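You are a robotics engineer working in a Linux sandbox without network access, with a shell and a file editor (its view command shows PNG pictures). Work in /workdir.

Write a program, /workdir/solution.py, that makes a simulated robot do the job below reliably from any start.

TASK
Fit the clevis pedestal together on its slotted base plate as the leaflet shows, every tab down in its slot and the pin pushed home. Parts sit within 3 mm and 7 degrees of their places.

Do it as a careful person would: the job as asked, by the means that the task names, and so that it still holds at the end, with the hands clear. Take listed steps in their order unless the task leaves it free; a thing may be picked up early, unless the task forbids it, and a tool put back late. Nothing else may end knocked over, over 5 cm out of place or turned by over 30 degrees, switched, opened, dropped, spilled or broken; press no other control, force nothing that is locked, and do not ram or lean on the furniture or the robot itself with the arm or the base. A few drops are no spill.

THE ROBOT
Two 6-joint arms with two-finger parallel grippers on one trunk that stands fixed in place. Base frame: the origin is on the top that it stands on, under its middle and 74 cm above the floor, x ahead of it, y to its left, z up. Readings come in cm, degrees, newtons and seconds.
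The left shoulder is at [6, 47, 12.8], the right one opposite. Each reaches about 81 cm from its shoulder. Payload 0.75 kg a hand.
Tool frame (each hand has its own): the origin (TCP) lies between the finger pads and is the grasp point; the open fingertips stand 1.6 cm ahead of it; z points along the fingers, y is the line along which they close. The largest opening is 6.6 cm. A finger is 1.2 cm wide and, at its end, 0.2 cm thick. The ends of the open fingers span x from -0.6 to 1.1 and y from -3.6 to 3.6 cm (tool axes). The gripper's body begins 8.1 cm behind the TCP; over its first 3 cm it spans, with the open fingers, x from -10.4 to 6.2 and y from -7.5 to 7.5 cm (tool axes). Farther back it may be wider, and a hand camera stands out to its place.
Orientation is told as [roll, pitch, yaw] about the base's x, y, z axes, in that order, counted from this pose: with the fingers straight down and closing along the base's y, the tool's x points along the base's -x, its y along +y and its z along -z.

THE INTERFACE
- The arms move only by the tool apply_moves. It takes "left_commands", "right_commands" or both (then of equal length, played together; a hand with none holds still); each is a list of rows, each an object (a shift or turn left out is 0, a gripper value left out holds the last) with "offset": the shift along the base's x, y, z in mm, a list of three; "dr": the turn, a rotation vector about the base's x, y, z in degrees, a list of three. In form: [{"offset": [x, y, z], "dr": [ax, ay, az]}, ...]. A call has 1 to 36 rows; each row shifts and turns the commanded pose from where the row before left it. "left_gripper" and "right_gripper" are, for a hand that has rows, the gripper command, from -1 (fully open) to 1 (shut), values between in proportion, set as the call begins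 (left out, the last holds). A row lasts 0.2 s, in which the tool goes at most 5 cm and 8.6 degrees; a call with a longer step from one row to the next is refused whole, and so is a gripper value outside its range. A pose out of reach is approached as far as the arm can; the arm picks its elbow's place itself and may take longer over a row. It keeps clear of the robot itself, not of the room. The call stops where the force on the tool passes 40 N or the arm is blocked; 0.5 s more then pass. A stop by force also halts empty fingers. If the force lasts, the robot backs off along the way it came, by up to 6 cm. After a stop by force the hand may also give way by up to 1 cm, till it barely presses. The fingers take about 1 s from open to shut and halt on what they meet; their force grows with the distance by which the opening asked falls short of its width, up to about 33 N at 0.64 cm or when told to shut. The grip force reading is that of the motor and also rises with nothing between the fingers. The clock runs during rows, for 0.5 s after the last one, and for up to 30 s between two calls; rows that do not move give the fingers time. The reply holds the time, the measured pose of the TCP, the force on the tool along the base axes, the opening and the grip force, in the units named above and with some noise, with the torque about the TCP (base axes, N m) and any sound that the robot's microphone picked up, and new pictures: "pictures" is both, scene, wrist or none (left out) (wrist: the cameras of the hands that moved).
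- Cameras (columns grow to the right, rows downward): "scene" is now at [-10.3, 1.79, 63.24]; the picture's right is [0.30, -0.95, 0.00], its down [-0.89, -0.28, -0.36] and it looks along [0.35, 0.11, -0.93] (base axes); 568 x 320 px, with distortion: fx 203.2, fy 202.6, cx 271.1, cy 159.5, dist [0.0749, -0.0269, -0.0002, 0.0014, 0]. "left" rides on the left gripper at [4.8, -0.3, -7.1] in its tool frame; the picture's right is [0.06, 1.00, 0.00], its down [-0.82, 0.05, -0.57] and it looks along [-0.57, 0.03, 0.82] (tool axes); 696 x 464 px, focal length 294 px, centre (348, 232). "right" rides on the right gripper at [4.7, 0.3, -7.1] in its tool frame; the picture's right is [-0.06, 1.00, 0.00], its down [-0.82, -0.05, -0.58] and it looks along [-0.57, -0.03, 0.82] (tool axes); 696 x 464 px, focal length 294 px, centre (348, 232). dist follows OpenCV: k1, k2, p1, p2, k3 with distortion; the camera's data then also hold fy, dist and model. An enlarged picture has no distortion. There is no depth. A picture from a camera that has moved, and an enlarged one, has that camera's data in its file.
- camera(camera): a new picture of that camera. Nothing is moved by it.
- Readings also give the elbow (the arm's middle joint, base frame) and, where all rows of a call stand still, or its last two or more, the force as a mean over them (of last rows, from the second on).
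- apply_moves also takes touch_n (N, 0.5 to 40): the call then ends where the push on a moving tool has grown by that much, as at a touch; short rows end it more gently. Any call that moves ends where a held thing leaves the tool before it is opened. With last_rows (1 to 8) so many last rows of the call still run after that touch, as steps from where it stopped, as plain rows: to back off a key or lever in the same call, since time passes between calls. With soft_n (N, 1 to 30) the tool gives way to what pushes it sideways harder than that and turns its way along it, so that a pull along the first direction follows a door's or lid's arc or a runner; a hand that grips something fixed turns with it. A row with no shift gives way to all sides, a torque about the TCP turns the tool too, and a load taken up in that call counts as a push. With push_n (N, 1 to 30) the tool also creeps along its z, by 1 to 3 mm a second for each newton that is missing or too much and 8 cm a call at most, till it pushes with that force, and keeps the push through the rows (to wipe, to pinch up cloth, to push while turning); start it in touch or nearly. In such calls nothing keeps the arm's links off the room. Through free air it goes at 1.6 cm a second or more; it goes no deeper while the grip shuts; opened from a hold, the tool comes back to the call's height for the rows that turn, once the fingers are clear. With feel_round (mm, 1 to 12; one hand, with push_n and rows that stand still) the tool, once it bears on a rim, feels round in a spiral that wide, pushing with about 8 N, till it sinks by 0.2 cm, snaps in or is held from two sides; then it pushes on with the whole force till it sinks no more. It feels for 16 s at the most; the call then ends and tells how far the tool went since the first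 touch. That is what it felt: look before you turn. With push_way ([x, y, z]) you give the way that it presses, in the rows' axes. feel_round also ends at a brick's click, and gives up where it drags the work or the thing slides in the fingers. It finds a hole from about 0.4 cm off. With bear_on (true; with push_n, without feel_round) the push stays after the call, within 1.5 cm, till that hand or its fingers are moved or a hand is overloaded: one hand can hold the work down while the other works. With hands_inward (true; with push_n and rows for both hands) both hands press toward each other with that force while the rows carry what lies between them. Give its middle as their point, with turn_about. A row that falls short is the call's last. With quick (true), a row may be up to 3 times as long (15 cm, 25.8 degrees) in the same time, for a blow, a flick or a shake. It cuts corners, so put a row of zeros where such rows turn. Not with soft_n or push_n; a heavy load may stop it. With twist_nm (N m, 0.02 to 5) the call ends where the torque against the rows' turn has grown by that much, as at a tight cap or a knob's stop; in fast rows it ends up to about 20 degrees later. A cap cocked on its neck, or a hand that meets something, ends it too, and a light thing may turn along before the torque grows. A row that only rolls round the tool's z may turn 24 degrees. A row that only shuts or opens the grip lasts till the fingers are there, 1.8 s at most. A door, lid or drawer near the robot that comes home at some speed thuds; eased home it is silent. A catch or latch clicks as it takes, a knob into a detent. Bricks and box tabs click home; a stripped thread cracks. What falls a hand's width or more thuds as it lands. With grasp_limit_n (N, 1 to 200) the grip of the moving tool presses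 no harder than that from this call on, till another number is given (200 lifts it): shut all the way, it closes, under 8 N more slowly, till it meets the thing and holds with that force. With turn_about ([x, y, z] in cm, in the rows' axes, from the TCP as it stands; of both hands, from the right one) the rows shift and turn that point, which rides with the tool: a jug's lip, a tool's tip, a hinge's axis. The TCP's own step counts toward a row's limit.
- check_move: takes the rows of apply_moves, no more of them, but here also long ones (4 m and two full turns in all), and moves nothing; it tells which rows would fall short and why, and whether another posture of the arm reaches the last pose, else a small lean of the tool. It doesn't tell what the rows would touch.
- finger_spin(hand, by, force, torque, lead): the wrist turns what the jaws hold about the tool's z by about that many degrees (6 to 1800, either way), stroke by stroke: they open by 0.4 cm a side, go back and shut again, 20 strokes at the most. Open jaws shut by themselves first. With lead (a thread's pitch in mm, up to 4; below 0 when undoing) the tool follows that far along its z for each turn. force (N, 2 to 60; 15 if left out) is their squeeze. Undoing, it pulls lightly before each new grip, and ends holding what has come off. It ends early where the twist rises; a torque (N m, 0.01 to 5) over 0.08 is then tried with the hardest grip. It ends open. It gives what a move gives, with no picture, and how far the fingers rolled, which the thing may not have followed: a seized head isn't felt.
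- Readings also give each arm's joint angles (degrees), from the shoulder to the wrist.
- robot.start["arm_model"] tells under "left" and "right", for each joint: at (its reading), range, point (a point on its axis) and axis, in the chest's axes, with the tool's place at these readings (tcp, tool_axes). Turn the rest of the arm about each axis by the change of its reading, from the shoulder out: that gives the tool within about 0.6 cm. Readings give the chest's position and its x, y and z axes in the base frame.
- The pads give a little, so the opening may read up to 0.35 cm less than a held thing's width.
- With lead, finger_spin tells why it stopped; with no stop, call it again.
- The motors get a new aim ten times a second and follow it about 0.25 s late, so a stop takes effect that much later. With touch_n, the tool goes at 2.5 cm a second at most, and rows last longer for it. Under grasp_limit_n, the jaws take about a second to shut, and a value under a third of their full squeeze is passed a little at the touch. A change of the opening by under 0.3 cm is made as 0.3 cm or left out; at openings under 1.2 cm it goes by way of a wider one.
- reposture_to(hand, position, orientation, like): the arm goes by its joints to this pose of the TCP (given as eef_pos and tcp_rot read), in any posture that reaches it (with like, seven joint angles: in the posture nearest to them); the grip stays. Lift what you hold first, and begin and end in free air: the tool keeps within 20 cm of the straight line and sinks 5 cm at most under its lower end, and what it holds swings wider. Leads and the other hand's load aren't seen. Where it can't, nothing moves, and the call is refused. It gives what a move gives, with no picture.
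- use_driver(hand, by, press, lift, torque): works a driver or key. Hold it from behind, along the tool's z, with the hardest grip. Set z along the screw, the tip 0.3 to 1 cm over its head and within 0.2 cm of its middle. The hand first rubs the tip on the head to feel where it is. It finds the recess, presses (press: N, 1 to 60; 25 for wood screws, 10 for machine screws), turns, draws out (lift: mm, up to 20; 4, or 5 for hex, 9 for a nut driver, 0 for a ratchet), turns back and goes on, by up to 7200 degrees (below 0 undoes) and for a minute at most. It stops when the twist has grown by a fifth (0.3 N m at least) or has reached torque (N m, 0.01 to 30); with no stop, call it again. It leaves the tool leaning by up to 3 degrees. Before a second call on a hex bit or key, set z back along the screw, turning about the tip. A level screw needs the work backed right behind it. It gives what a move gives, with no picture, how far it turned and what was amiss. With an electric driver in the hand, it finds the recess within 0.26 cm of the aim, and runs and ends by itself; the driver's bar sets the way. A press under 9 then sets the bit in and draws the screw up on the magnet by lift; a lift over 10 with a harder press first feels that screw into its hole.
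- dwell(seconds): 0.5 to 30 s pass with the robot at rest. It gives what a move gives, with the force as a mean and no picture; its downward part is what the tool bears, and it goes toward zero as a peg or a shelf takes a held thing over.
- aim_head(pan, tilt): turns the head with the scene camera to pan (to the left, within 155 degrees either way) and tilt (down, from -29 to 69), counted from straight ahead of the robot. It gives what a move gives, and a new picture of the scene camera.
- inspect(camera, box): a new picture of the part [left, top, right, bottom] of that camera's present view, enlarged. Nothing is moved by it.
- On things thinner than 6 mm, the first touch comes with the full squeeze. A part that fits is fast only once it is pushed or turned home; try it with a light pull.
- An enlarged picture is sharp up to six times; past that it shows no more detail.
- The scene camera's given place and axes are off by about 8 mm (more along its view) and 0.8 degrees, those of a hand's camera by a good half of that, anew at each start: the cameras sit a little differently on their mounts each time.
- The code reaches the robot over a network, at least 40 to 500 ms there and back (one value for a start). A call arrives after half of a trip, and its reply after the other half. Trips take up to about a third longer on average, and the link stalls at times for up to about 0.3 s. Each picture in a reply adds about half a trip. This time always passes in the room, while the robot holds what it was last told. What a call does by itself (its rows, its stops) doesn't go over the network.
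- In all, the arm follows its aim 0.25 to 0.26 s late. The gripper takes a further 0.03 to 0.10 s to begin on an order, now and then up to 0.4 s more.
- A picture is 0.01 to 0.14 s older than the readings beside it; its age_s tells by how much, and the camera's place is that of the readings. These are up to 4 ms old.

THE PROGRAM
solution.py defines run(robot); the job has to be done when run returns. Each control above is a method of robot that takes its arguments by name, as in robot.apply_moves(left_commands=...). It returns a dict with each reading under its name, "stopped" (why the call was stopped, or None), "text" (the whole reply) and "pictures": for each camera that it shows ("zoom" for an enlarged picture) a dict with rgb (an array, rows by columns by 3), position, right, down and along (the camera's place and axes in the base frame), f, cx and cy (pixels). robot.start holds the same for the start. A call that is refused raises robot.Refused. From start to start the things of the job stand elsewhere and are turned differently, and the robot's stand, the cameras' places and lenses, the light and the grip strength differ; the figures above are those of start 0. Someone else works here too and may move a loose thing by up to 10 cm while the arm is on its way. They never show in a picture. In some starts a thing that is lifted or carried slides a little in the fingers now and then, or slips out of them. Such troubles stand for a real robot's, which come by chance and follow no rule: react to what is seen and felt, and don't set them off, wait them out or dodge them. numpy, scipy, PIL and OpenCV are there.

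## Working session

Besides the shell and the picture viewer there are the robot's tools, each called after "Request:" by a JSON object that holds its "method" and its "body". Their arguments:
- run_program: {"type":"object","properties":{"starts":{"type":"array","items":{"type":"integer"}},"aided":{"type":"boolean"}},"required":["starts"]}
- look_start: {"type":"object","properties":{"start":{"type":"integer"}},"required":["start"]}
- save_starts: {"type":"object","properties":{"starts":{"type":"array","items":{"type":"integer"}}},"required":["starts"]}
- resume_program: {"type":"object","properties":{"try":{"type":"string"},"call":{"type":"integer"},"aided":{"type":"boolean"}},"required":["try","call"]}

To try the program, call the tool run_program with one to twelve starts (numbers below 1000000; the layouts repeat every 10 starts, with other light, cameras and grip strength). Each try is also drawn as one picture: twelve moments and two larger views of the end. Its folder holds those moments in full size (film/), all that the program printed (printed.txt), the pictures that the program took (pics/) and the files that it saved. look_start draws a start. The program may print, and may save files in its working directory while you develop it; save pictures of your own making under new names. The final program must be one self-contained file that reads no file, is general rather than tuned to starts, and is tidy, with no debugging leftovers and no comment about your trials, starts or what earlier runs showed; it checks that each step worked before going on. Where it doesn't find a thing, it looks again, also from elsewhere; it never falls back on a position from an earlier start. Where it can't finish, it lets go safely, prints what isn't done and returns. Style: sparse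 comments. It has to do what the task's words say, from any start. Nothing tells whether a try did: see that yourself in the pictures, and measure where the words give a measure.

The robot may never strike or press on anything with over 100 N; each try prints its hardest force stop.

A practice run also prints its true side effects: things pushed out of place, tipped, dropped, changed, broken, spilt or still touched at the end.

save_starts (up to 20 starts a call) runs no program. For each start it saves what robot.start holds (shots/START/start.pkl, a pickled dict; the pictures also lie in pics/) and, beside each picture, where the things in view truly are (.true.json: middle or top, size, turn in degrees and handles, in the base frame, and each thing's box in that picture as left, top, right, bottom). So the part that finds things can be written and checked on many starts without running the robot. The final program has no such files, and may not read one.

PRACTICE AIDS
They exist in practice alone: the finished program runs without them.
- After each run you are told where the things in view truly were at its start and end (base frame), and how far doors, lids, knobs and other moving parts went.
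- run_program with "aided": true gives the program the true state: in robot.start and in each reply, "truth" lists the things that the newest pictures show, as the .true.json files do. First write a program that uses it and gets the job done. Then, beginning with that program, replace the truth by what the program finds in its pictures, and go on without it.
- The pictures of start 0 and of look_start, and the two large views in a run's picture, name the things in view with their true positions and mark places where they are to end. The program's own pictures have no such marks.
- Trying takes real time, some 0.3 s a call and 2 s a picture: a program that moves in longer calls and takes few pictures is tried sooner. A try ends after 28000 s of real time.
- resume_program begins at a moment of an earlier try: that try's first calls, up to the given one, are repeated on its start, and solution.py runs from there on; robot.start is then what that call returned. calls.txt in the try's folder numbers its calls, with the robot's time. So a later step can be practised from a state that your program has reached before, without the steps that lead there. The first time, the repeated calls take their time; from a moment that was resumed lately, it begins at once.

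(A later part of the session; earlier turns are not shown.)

View /workdir/pics/all.png

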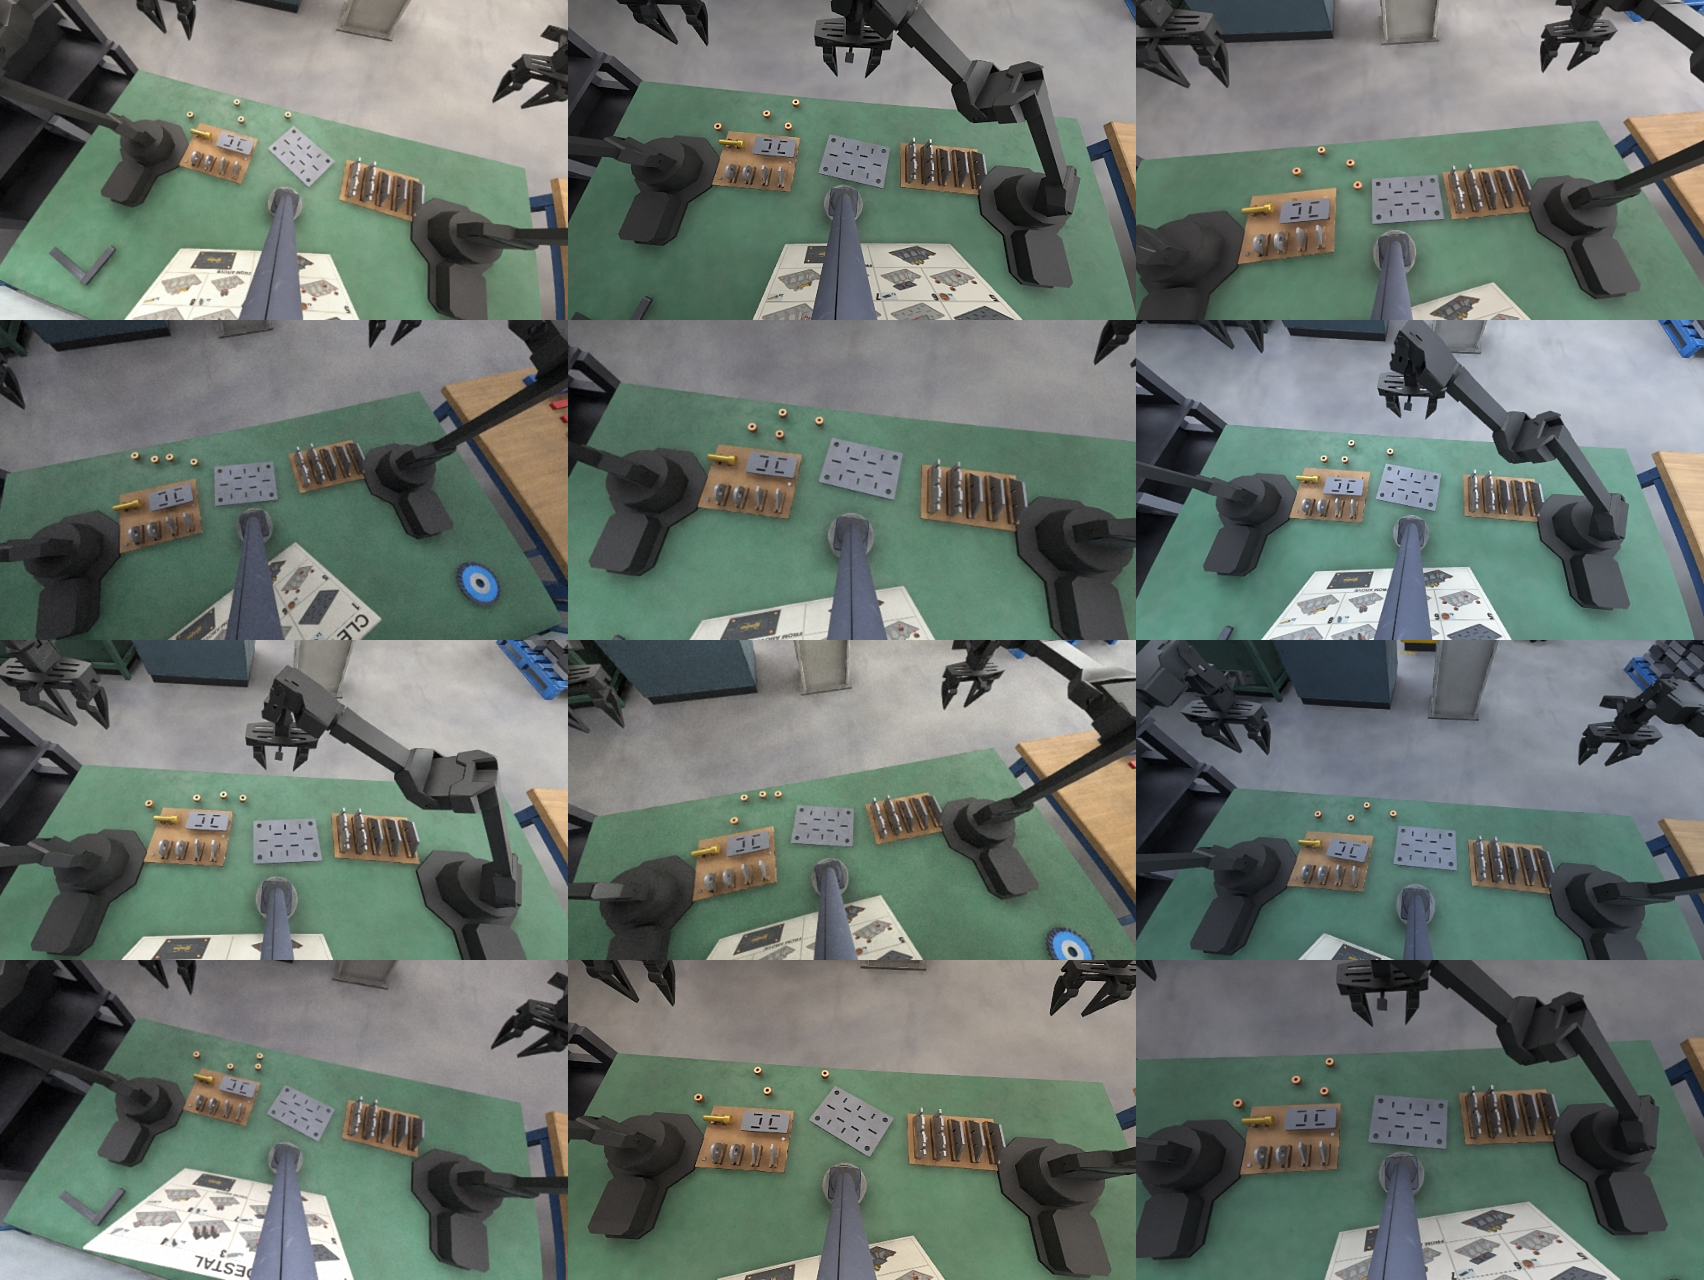

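```bash
cd /workdir; cat > solution.py <<'E'
import numpy as np, pickle
from PIL import Image
def run(robot):
    out={}
    def keep(n,r):
        for c,p in r['pictures'].items():
            Image.fromarray(p['rgb']).save(f'{n}_{c}.png'); out[n+'_'+c]=p
            print(n,c,{k:(v if k!='rgb' else v.shape) for k,v in p.items()})
    r=robot.aim_head(pan=0,tilt=69); keep('h0',r); print(r['text'])
    keep('z0',robot.inspect(camera='scene',box=[130,110,230,200]))
    keep('z1',robot.inspect(camera='scene',box=[230,110,330,200]))
    keep('z2',robot.inspect(camera='scene',box=[320,110,420,200]))
    for pan in (155,-155):
        r=robot.aim_head(pan=pan,tilt=69); keep(f'h{pan}',r); print(r['clock'])
        keep(f'l{pan}',robot.inspect(camera='scene',box=[120,40,440,280]))
    pickle.dump(out,open('out.pkl','wb'))
E
```

```text
(no output)
```

Request:
{"method": "run_program", "body": {"starts": [1], "aided": true}}

```text
start 1: the program ran to its end; ended at 14 s after 8 calls; force stops 0; side effects: none; picture: runs/003_start1/film.png
truly, at the start (base frame, cm): slotted base plate middle [13.9, -2.4, 0.3], turned 82.0 degrees; long web middle [14.0, -18.0, 3.7], turned -180.0 degrees; end gusset middle [6.0, 17.7, 3.1], turned -180.0 degrees; clevis lug middle [6.0, 26.8, 3.2], turned -180.0 degrees; long web middle [14.0, -22.5, 3.7], turned -180.0 degrees; end gusset middle [6.0, 22.2, 3.1], turned -180.0 degrees; clevis lug middle [6.0, 31.3, 3.2], turned -180.0 degrees; cross web middle [14.0, -27.0, 3.4], turned -180.0 degrees; cross web middle [14.0, -31.5, 3.4], turned -180.0 degrees; cross web middle [14.0, -36.0, 3.4], turned -180.0 degrees; threaded boss middle [31.3, 18.1, 1.0], turned 98.0 degrees; threaded boss middle [22.6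, 19.0, 1.0], turned 89.0 degrees; threaded boss middle [26.2, 26.4, 1.0], turned 114.0 degrees; threaded boss middle [20.1, 39.8, 1.0], turned 91.0 degrees; top plate middle [15.0, 21.5, 2.1], turned 90.0 degrees; clevis pin middle [14.9, 34.0, 2.2], turned 90.0 degrees
truly, at the end (base frame, cm): cross web middle [14.0, -31.5, 3.4], turned -180.0 degrees; cross web middle [14.0, -36.0, 3.4], turned -180.0 degrees; threaded boss middle [31.3, 18.1, 1.0], turned 98.0 degrees; threaded boss middle [22.6, 19.0, 1.0], turned 89.0 degrees; threaded boss middle [26.2, 26.4, 1.0], turned 114.0 degrees
_rot: [-1.5, 0.8, 0.5]
right_wrist_force: [2.8, 6.0, 1.0]
right_moment: [-0.06, 0.05, 0.0]
right_width: 6.61
right_grasp_force: 0.1
right_joint angles: [64.8, 47.5, 0.0, 21.2, 0.1, 113.0, 64.3]
right_elbow: [17.1, -23.31, 28.71]
chest position: [-0.01, -0.02, 12.81]
chest axes: [[1.0, 0.0, 0.0], [0.0, 1.0, 0.0], [0.0, 0.0, 1.0]]
head pan, tilt: [0.1, 68.8]
z0 zoom {'position': array([-1.003e+01,  1.000e-02,  6.324e+01]), 'right': array([ 8.e-04, -1.e+00,  0.e+00]), 'down': array([-9.320e-01, -8.000e-04, -3.624e-01]), 'along': array([ 3.624e-01,  3.000e-04, -9.320e-01]), 'f': 776.8, 'cx': 602.0, 'cy': 175.2, 'age_s': 0.023, 'rgb': (319, 568, 3)}
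z1 zoom {'position': array([-1.003e+01,  1.000e-02,  6.324e+01]), 'right': array([ 8.e-04, -1.e+00,  0.e+00]), 'down': array([-9.320e-01, -8.000e-04, -3.624e-01]), 'along': array([ 3.624e-01,  3.000e-04, -9.320e-01]), 'f': 775.4, 'cx': 252.8, 'cy': 175.2, 'age_s': 0.024, 'rgb': (319, 568, 3)}
z2 zoom {'position': array([-1.003e+01,  1.000e-02,  6.324e+01]), 'right': array([ 8.e-04, -1.e+00,  0.e+00]), 'down': array([-9.320e-01, -8.000e-04, -3.624e-01]), 'along': array([ 3.624e-01,  3.000e-04, -9.320e-01]), 'f': 778.2, 'cx': -59.9, 'cy': 175.2, 'age_s': 0.033, 'rgb': (319, 568, 3)}
h155 scene {'position': array([-21.4 ,   2.56,  63.24]), 'right': array([0.4285, 0.9035, 0.    ]), 'down': array([ 0.842 , -0.3994, -0.3627]), 'along': array([-0.3277,  0.1554, -0.9319]), 'f': 218.4, 'cx': 271.1, 'cy': 159.5, 'fy': 217.9, 'dist': array([ 0.0749, -0.0269, -0.0002,  0.0014,  0.    ]), 'model': 'radial', 'age_s': 0.052, 'rgb': (320, 568, 3)}
7.0
l155 zoom {'position': array([-21.4 ,   2.56,  63.24]), 'right': array([0.4285, 0.9036, 0.    ]), 'down': array([ 0.842 , -0.3993, -0.3627]), 'along': array([-0.3277,  0.1554, -0.9319]), 'f': 295.4, 'cx': 273.3, 'cy': 158.8, 'age_s': 0.021, 'rgb': (319, 568, 3)}
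h-155 scene {'position': array([-21.4 ,  -2.56,  63.24]), 'right': array([-0.4282,  0.9037,  0.    ]), 'down': array([ 0.8419,  0.3989, -0.3633]), 'along': array([-0.3283, -0.1556, -0.9317]), 'f': 218.4, 'cx': 271.1, 'cy': 159.5, 'fy': 217.9, 'dist': array([ 0.0749, -0.0269, -0.0002,  0.0014,  0.    ]), 'model': 'radial', 'age_s': 0.051, 'rgb': (320, 568, 3)}
13.1
l-155 zoom {'position': array([-21.4 ,  -2.56,  63.24]), 'right': array([-0.4281,  0.9037,  0.    ]), 'down': array([ 0.8419,  0.3989, -0.3633]), 'along': array([-0.3284, -0.1556, -0.9317]), 'f': 295.4, 'cx': 273.3, 'cy': 158.8, 'age_s': 0.053, 'rgb': (319, 568, 3)}
```

```bash
cd /workdir; find runs/003_start1 | head -60; cat runs/003_start1/calls.txt; cat runs/003_start1/printed.txt | head -40
```

```text
runs/003_start1
runs/003_start1/film
runs/003_start1/film/03_1s.png
runs/003_start1/film/01_0s.png
runs/003_start1/film/08_13s.png
runs/003_start1/film/07_13s.png
runs/003_start1/film/09_13s.png
runs/003_start1/film/04_1s.png
runs/003_start1/film/02_1s.png
runs/003_start1/film/00_0s.png
runs/003_start1/film/11_14s.png
runs/003_start1/film/06_7s.png
runs/003_start1/film/10_14s.png
runs/003_start1/film/05_7s.png
runs/003_start1/z2_zoom.png
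runs/003_start1/calls.txt
runs/003_start1/h-155_scene.png
runs/003_start1/l-155_zoom.png
runs/003_start1/solution.py
runs/003_start1/h155_scene.png
runs/003_start1/z0_zoom.png
runs/003_start1/h0_scene.png
runs/003_start1/z1_zoom.png
runs/003_start1/printed.txt
runs/003_start1/pics
runs/003_start1/pics/001_scene.png
runs/003_start1/pics/004_zoom.png
runs/003_start1/pics/008_zoom.png
runs/003_start1/pics/000_scene.png
runs/003_start1/pics/003_zoom.json
runs/003_start1/pics/000_left.json
runs/003_start1/pics/000_left.png
runs/003_start1/pics/007_scene.png
runs/003_start1/pics/002_zoom.json
runs/003_start1/pics/000_scene.json
runs/003_start1/pics/005_scene.png
runs/003_start1/pics/008_zoom.json
runs/003_start1/pics/005_scene.json
runs/003_start1/pics/000_right.png
runs/003_start1/pics/007_scene.json
runs/003_start1/pics/006_zoom.json
runs/003_start1/pics/006_zoom.png
runs/003_start1/pics/004_zoom.json
runs/003_start1/pics/003_zoom.png
runs/003_start1/pics/002_zoom.png
runs/003_start1/pics/001_scene.json
runs/003_start1/pics/000_right.json
runs/003_start1/l155_zoom.png
runs/003_start1/out.pkl
runs/003_start1/film.png
1 1.3 s aim_head
2 2.0 s inspect
3 2.8 s inspect
4 3.5 s inspect
5 7.0 s aim_head
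6 7.7 s inspect
7 13.1 s aim_head
8 13.8 s inspect
h0 scene {'position': array([-1.003e+01,  1.000e-02,  6.324e+01]), 'right': array([ 9.e-04, -1.e+00,  0.e+00]), 'down': array([-9.320e-01, -8.000e-04, -3.624e-01]), 'along': array([ 3.624e-01,  3.000e-04, -9.320e-01]), 'f': 218.4, 'cx': 271.1, 'cy': 159.5, 'fy': 217.9, 'dist': array([ 0.0749, -0.0269, -0.0002,  0.0014,  0.    ]), 'model': 'radial', 'age_s': 0.044, 'rgb': (320, 568, 3)}
clock: 1.3
left_eef_pos: [29.73, 37.08, 24.61]
left_tcp_rot: [0.3, 0.8, 0.1]
left_wrist_force: [0.9, 0.1, 0.9]
left_moment: [0.03, 0.05, -0.02]
left_width: 6.61
left_grasp_force: 0.0
left_joint angles: [22.6, -18.6, 0.0, 105.9, 0.1, 93.6, 22.7]
left_elbow: [2.42, 48.5, 43.12]
right_eef_pos: [28.74, 1.42, 19.65]
right_tcp_rot: [-1.5, 0.8, 0.5]
right_wrist_force: [2.8, 6.0, 1.0]
right_moment: [-0.06, 0.05, 0.0]
right_width: 6.61
right_grasp_force: 0.1
right_joint angles: [64.8, 47.5, 0.0, 21.2, 0.1, 113.0, 64.3]
right_elbow: [17.1, -23.31, 28.71]
chest position: [-0.01, -0.02, 12.81]
chest axes: [[1.0, 0.0, 0.0], [0.0, 1.0, 0.0], [0.0, 0.0, 1.0]]
head pan, tilt: [0.1, 68.8]
z0 zoom {'position': array([-1.003e+01,  1.000e-02,  6.324e+01]), 'right': array([ 8.e-04, -1.e+00,  0.e+00]), 'down': array([-9.320e-01, -8.000e-04, -3.624e-01]), 'along': array([ 3.624e-01,  3.000e-04, -9.320e-01]), 'f': 776.8, 'cx': 602.0, 'cy': 175.2, 'age_s': 0.023, 'rgb': (319, 568, 3)}
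z1 zoom {'position': array([-1.003e+01,  1.000e-02,  6.324e+01]), 'right': array([ 8.e-04, -1.e+00,  0.e+00]), 'down': array([-9.320e-01, -8.000e-04, -3.624e-01]), 'along': array([ 3.624e-01,  3.000e-04, -9.320e-01]), 'f': 775.4, 'cx': 252.8, 'cy': 175.2, 'age_s': 0.024, 'rgb': (319, 568, 3)}
z2 zoom {'position': array([-1.003e+01,  1.000e-02,  6.324e+01]), 'right': array([ 8.e-04, -1.e+00,  0.e+00]), 'down': array([-9.320e-01, -8.000e-04, -3.624e-01]), 'along': array([ 3.624e-01,  3.000e-04, -9.320e-01]), 'f': 778.2, 'cx': -59.9, 'cy': 175.2, 'age_s': 0.033, 'rgb': (319, 568, 3)}
h155 scene {'position': array([-21.4 ,   2.56,  63.24]), 'right': array([0.4285, 0.9035, 0.    ]), 'down': array([ 0.842 , -0.3994, -0.3627]), 'along': array([-0.3277,  0.1554, -0.9319]), 'f': 218.4, 'cx': 271.1, 'cy': 159.5, 'fy': 217.9, 'dist': array([ 0.0749, -0.0269, -0.0002,  0.0014,  0.    ]), 'model': 'radial', 'age_s': 0.052, 'rgb': (320, 568, 3)}
7.0
l155 zoom {'position': array([-21.4 ,   2.56,  63.24]), 'right': array([0.4285, 0.9036, 0.    ]), 'down': array([ 0.842 , -0.3993, -0.3627]), 'along': array([-0.3277,  0.1554, -0.9319]), 'f': 295.4, 'cx': 273.3, 'cy': 158.8, 'age_s': 0.021, 'rgb': (319, 568, 3)}
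h-155 scene {'position': array([-21.4 ,  -2.56,  63.24]), 'right': array([-0.4282,  0.9037,  0.    ]), 'down': array([ 0.8419,  0.3989, -0.3633]), 'along': array([-0.3283, -0.1556, -0.9317]), 'f': 218.4, 'cx': 271.1, 'cy': 159.5, 'fy': 217.9, 'dist': array([ 0.0749, -0.0269, -0.0002,  0.0014,  0.    ]), 'model': 'radial', 'age_s': 0.051, 'rgb': (320, 568, 3)}
13.1
l-155 zoom {'position': array([-21.4 ,  -2.56,  63.24]), 'right': array([-0.4281,  0.9037,  0.    ]), 'down': array([ 0.8419,  0.3989, -0.3633]), 'along': array([-0.3284, -0.1556, -0.9317]), 'f': 295.4, 'cx': 273.3, 'cy': 158.8, 'age_s': 0.053, 'rgb': (319, 568, 3)}
```

View /workdir/runs/003_start1/film.png

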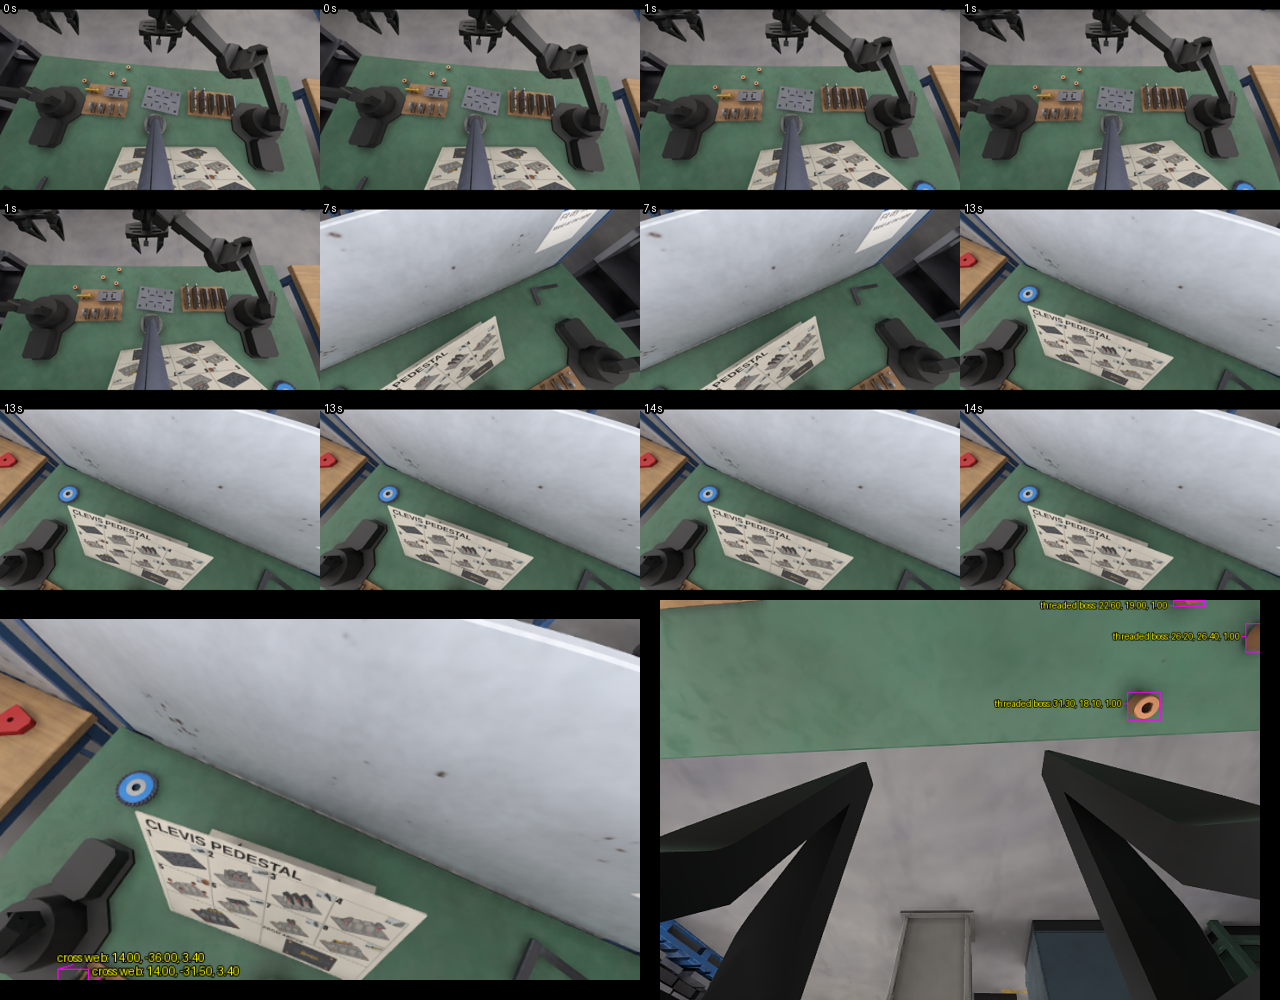

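```bash
cd /workdir; cat > mont.py <<'E'
import sys
from PIL import Image
def mont(files,out,cols=2,scale=1.0):
    ims=[Image.open(f).convert('RGB') if isinstance(f,str) else Image.fromarray(f) for f in files]
    if scale!=1: ims=[i.resize((int(i.width*scale),int(i.height*scale)),Image.LANCZOS) for i in ims]
    W=max(i.width for i in ims);H=max(i.height for i in ims)
    rows=(len(ims)+cols-1)//cols
    o=Image.new('RGB',(W*cols,H*rows))
    for k,i in enumerate(ims): o.paste(i,(k%cols*W,k//cols*H))
    o.save(out)
if __name__=='__main__':
    mont(sys.argv[4:],sys.argv[1],int(sys.argv[2]),float(sys.argv[3]))
E
python3 mont.py pics/m.png 2 1.5 runs/003_start1/z?_zoom.png runs/003_start1/h-155_scene.png
cat > solution.py <<'E'
import numpy as np, pickle
from PIL import Image
def run(robot):
    out={}
    def keep(n,r):
        for c,p in r['pictures'].items():
            Image.fromarray(p['rgb']).save(f'{n}_{c}.png'); out[n+'_'+c]=p
    r=robot.aim_head(pan=-155,tilt=69); keep('h',r)
    k=0
    for y in (165,215,265):
        for x in (110,180,250,320):
            keep(f'l{k:02d}',robot.inspect(camera='scene',box=[x,y,x+95,y+54])); k+=1
    pickle.dump(out,open('out.pkl','wb'))
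E
```

```text
(no output)
```

View /workdir/pics/m.png

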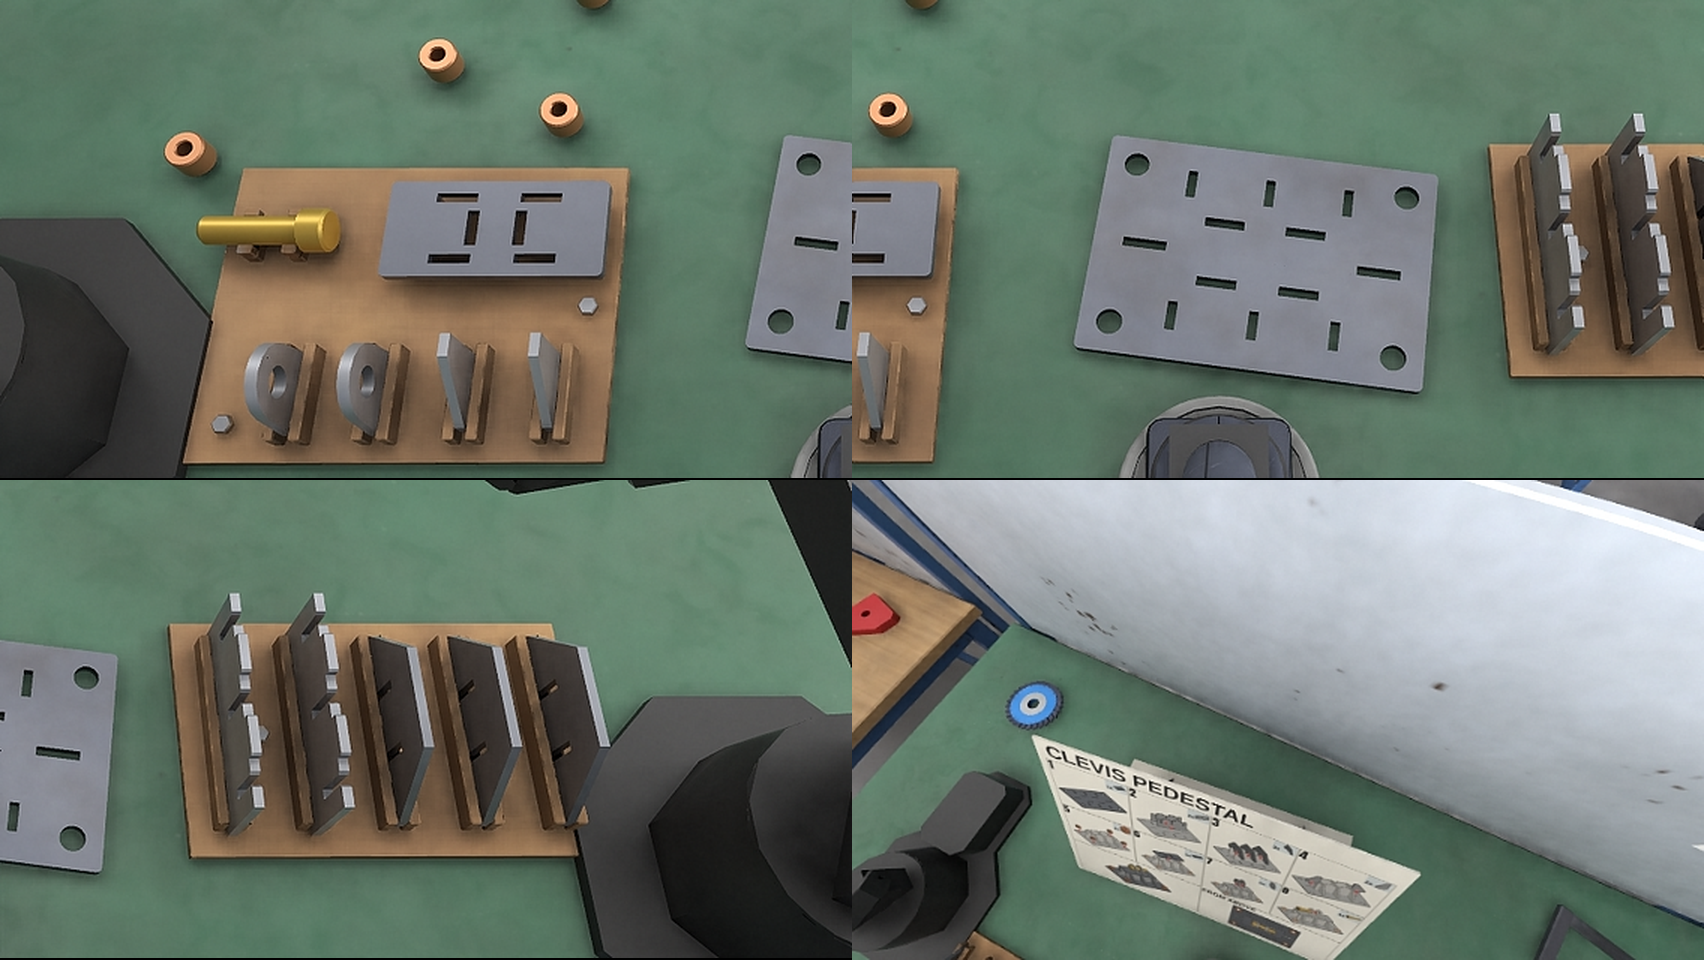

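Request:
{"method": "run_program", "body": {"starts": [1], "aided": true}}

```text
start 1: the program ran to its end; ended at 12 s after 13 calls; force stops 0; side effects: none; picture: runs/004_start1/film.png
truly, at the start (base frame, cm): slotted base plate middle [13.9, -2.4, 0.3], turned 82.0 degrees; long web middle [14.0, -18.0, 3.7], turned -180.0 degrees; end gusset middle [6.0, 17.7, 3.1], turned -180.0 degrees; clevis lug middle [6.0, 26.8, 3.2], turned -180.0 degrees; long web middle [14.0, -22.5, 3.7], turned -180.0 degrees; end gusset middle [6.0, 22.2, 3.1], turned -180.0 degrees; clevis lug middle [6.0, 31.3, 3.2], turned -180.0 degrees; cross web middle [14.0, -27.0, 3.4], turned -180.0 degrees; cross web middle [14.0, -31.5, 3.4], turned -180.0 degrees; cross web middle [14.0, -36.0, 3.4], turned -180.0 degrees; threaded boss middle [31.3, 18.1, 1.0], turned 98.0 degrees; threaded boss middle [22.6, 19.0, 1.0], turned 89.0 degrees; threaded boss middle [26.2, 26.4, 1.0], turned 114.0 degrees; threaded boss middle [20.1, 39.8, 1.0], turned 91.0 degrees; top plate middle [15.0, 21.5, 2.1], turned 90.0 degrees; clevis pin middle [14.9, 34.0, 2.2], turned 90.0 degrees
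truly, at the end (base frame, cm): cross web middle [14.0, -31.5, 3.4], turned -180.0 degrees; cross web middle [14.0, -36.0, 3.4], turned -180.0 degrees; threaded boss middle [31.3, 18.1, 1.0], turned 98.0 degrees; threaded boss middle [22.6, 19.0, 1.0], turned 89.0 degrees; threaded boss middle [26.2, 26.4, 1.0], turned 114.0 degrees
```

```bash
cd /workdir; cat > leaf.py <<'E'
import pickle,numpy as np,cv2
from PIL import Image
o=pickle.load(open('runs/004_start1/out.pkl','rb'))
F=1400;W,H=2200,1400;cx,cy=1300,-20+0
can=np.zeros((H,W,3),np.uint8)
for k,p in o.items():
    if 'zoom' not in k: continue
    s=F/p['f']; M=np.array([[s,0,cx-s*p['cx']],[0,s,cy-s*p['cy']]])
    w=cv2.warpAffine(p['rgb'],M,(W,H),flags=cv2.INTER_CUBIC); m=cv2.warpAffine(np.ones(p['rgb'].shape[:2],np.uint8),M,(W,H),flags=0)
    m=cv2.erode(m,np.ones((5,5)))
    can[m>0]=w[m>0]
Image.fromarray(can).save('pics/leaf.png')
E
python3 leaf.py
```

```text
(no output)
```

View /workdir/pics/leaf.png

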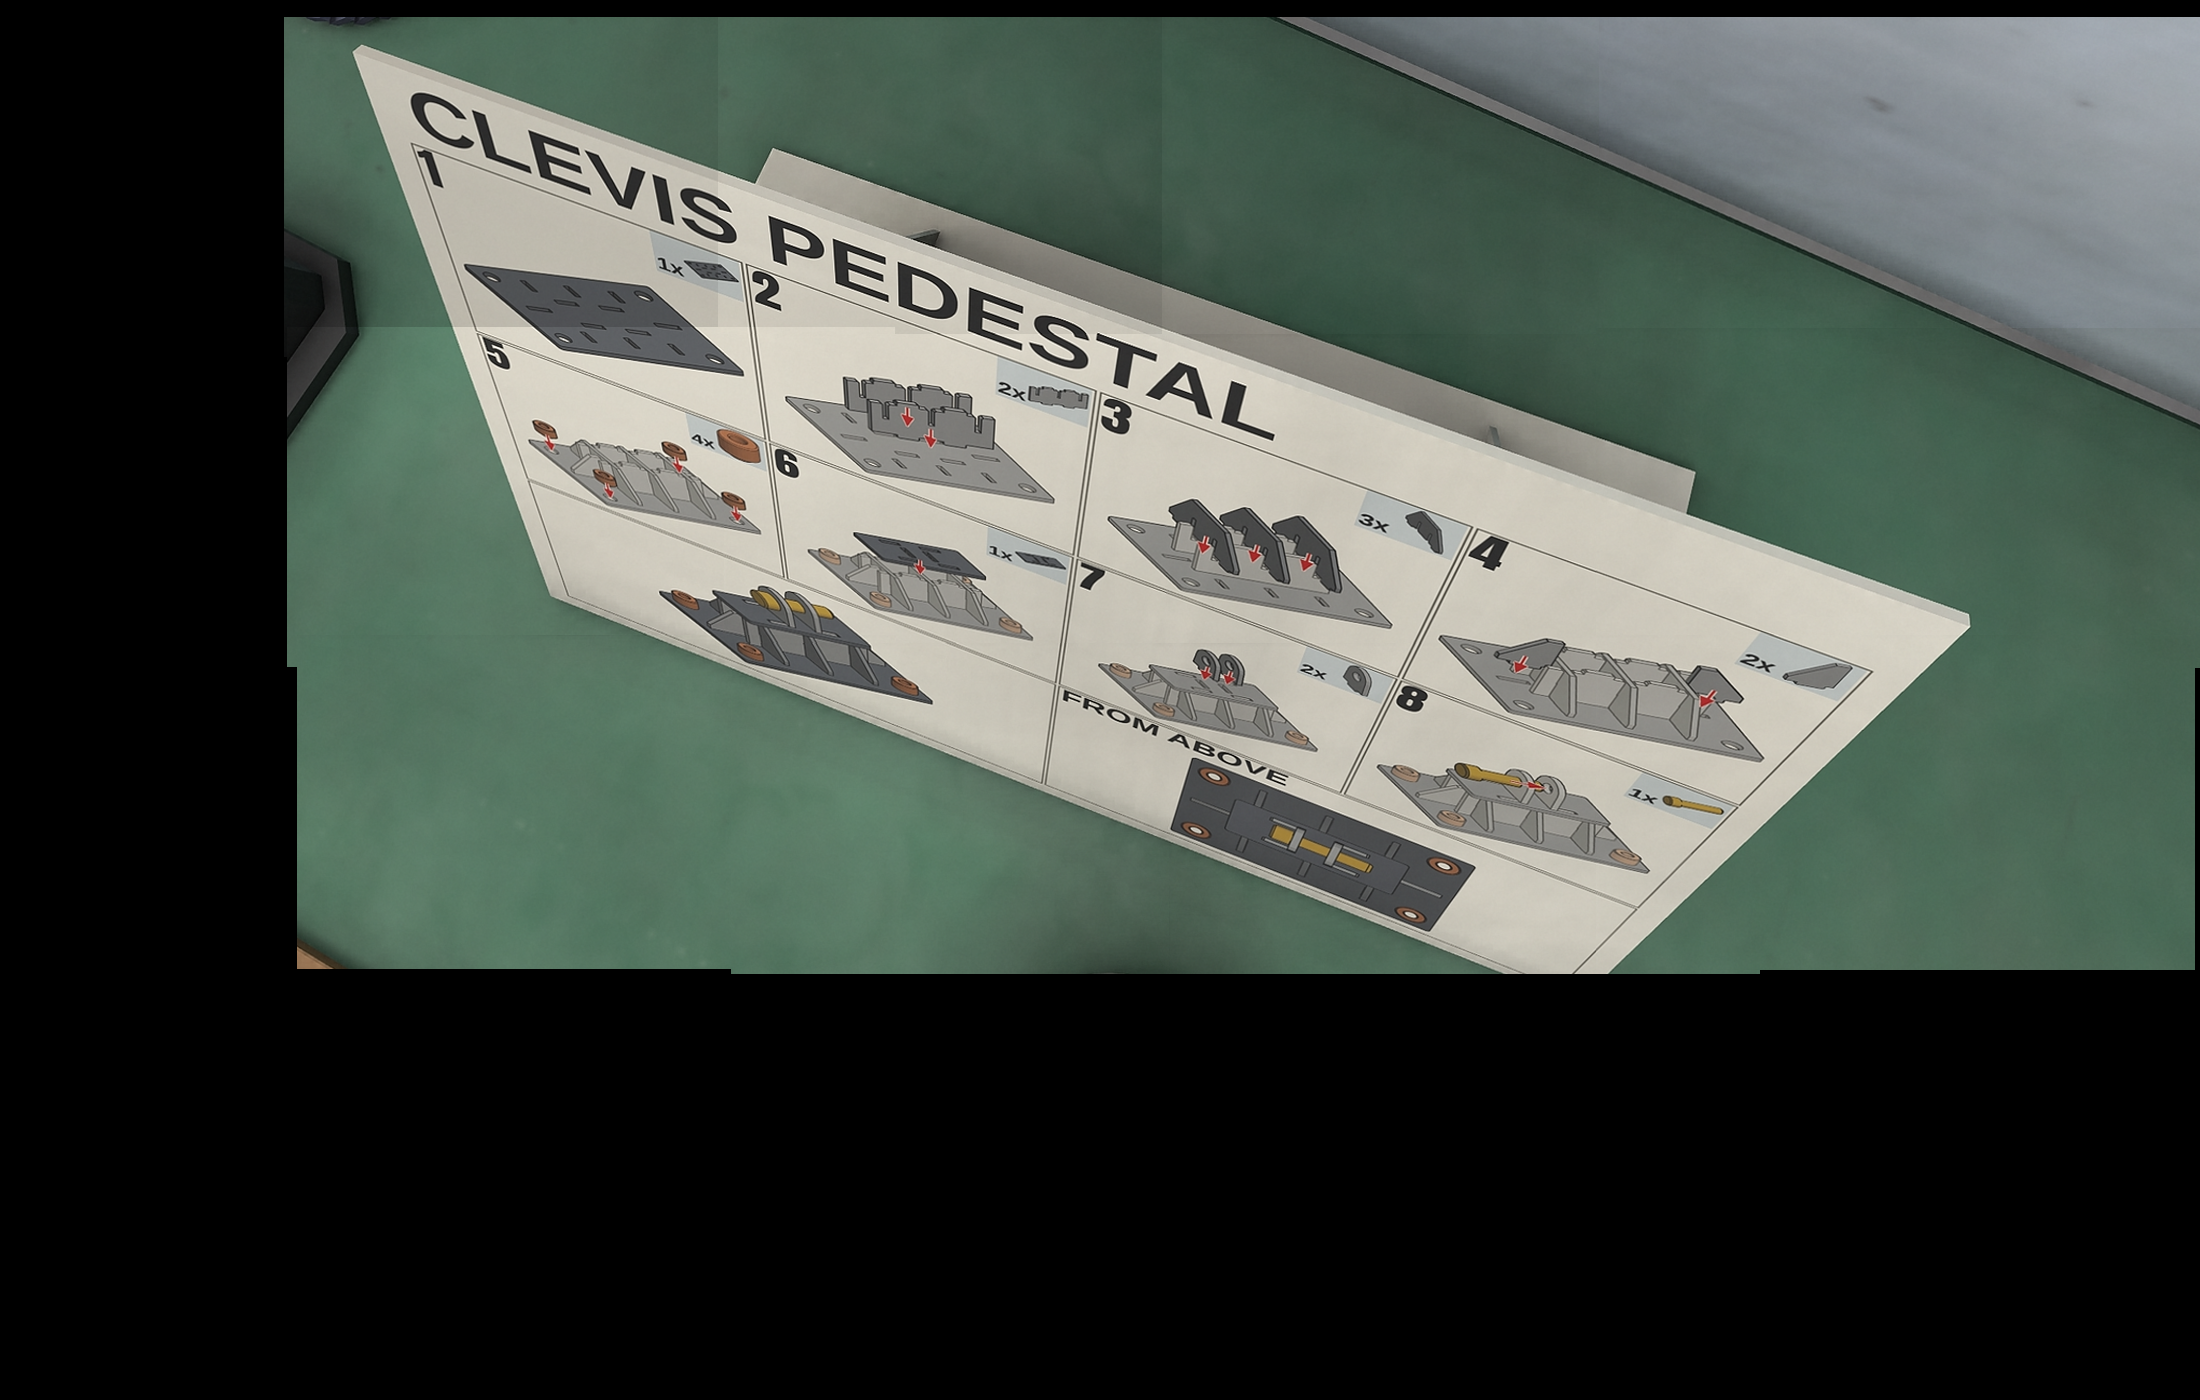

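```bash
cd /workdir; python3 -c "
import cv2,numpy as np
im=cv2.imread('pics/leaf.png')
def L(a,b): return np.cross([*a,1],[*b,1])
br=np.cross(L((550,597),(1504,973)),L((1968,628),(1609,973))); br=br[:2]/br[2]; print(br)
H=cv2.getPerspectiveTransform(np.float32([(353,52),(1968,628),br,(550,597)]),np.float32([(0,0),(2000,0),(2000,1500),(0,1500)]))
cv2.imwrite('pics/leaf2.png',cv2.warpPerspective(im,H,(2000,1500),flags=cv2.INTER_CUBIC))
"
```

```text
[1578.4615547  1002.34753099]
```

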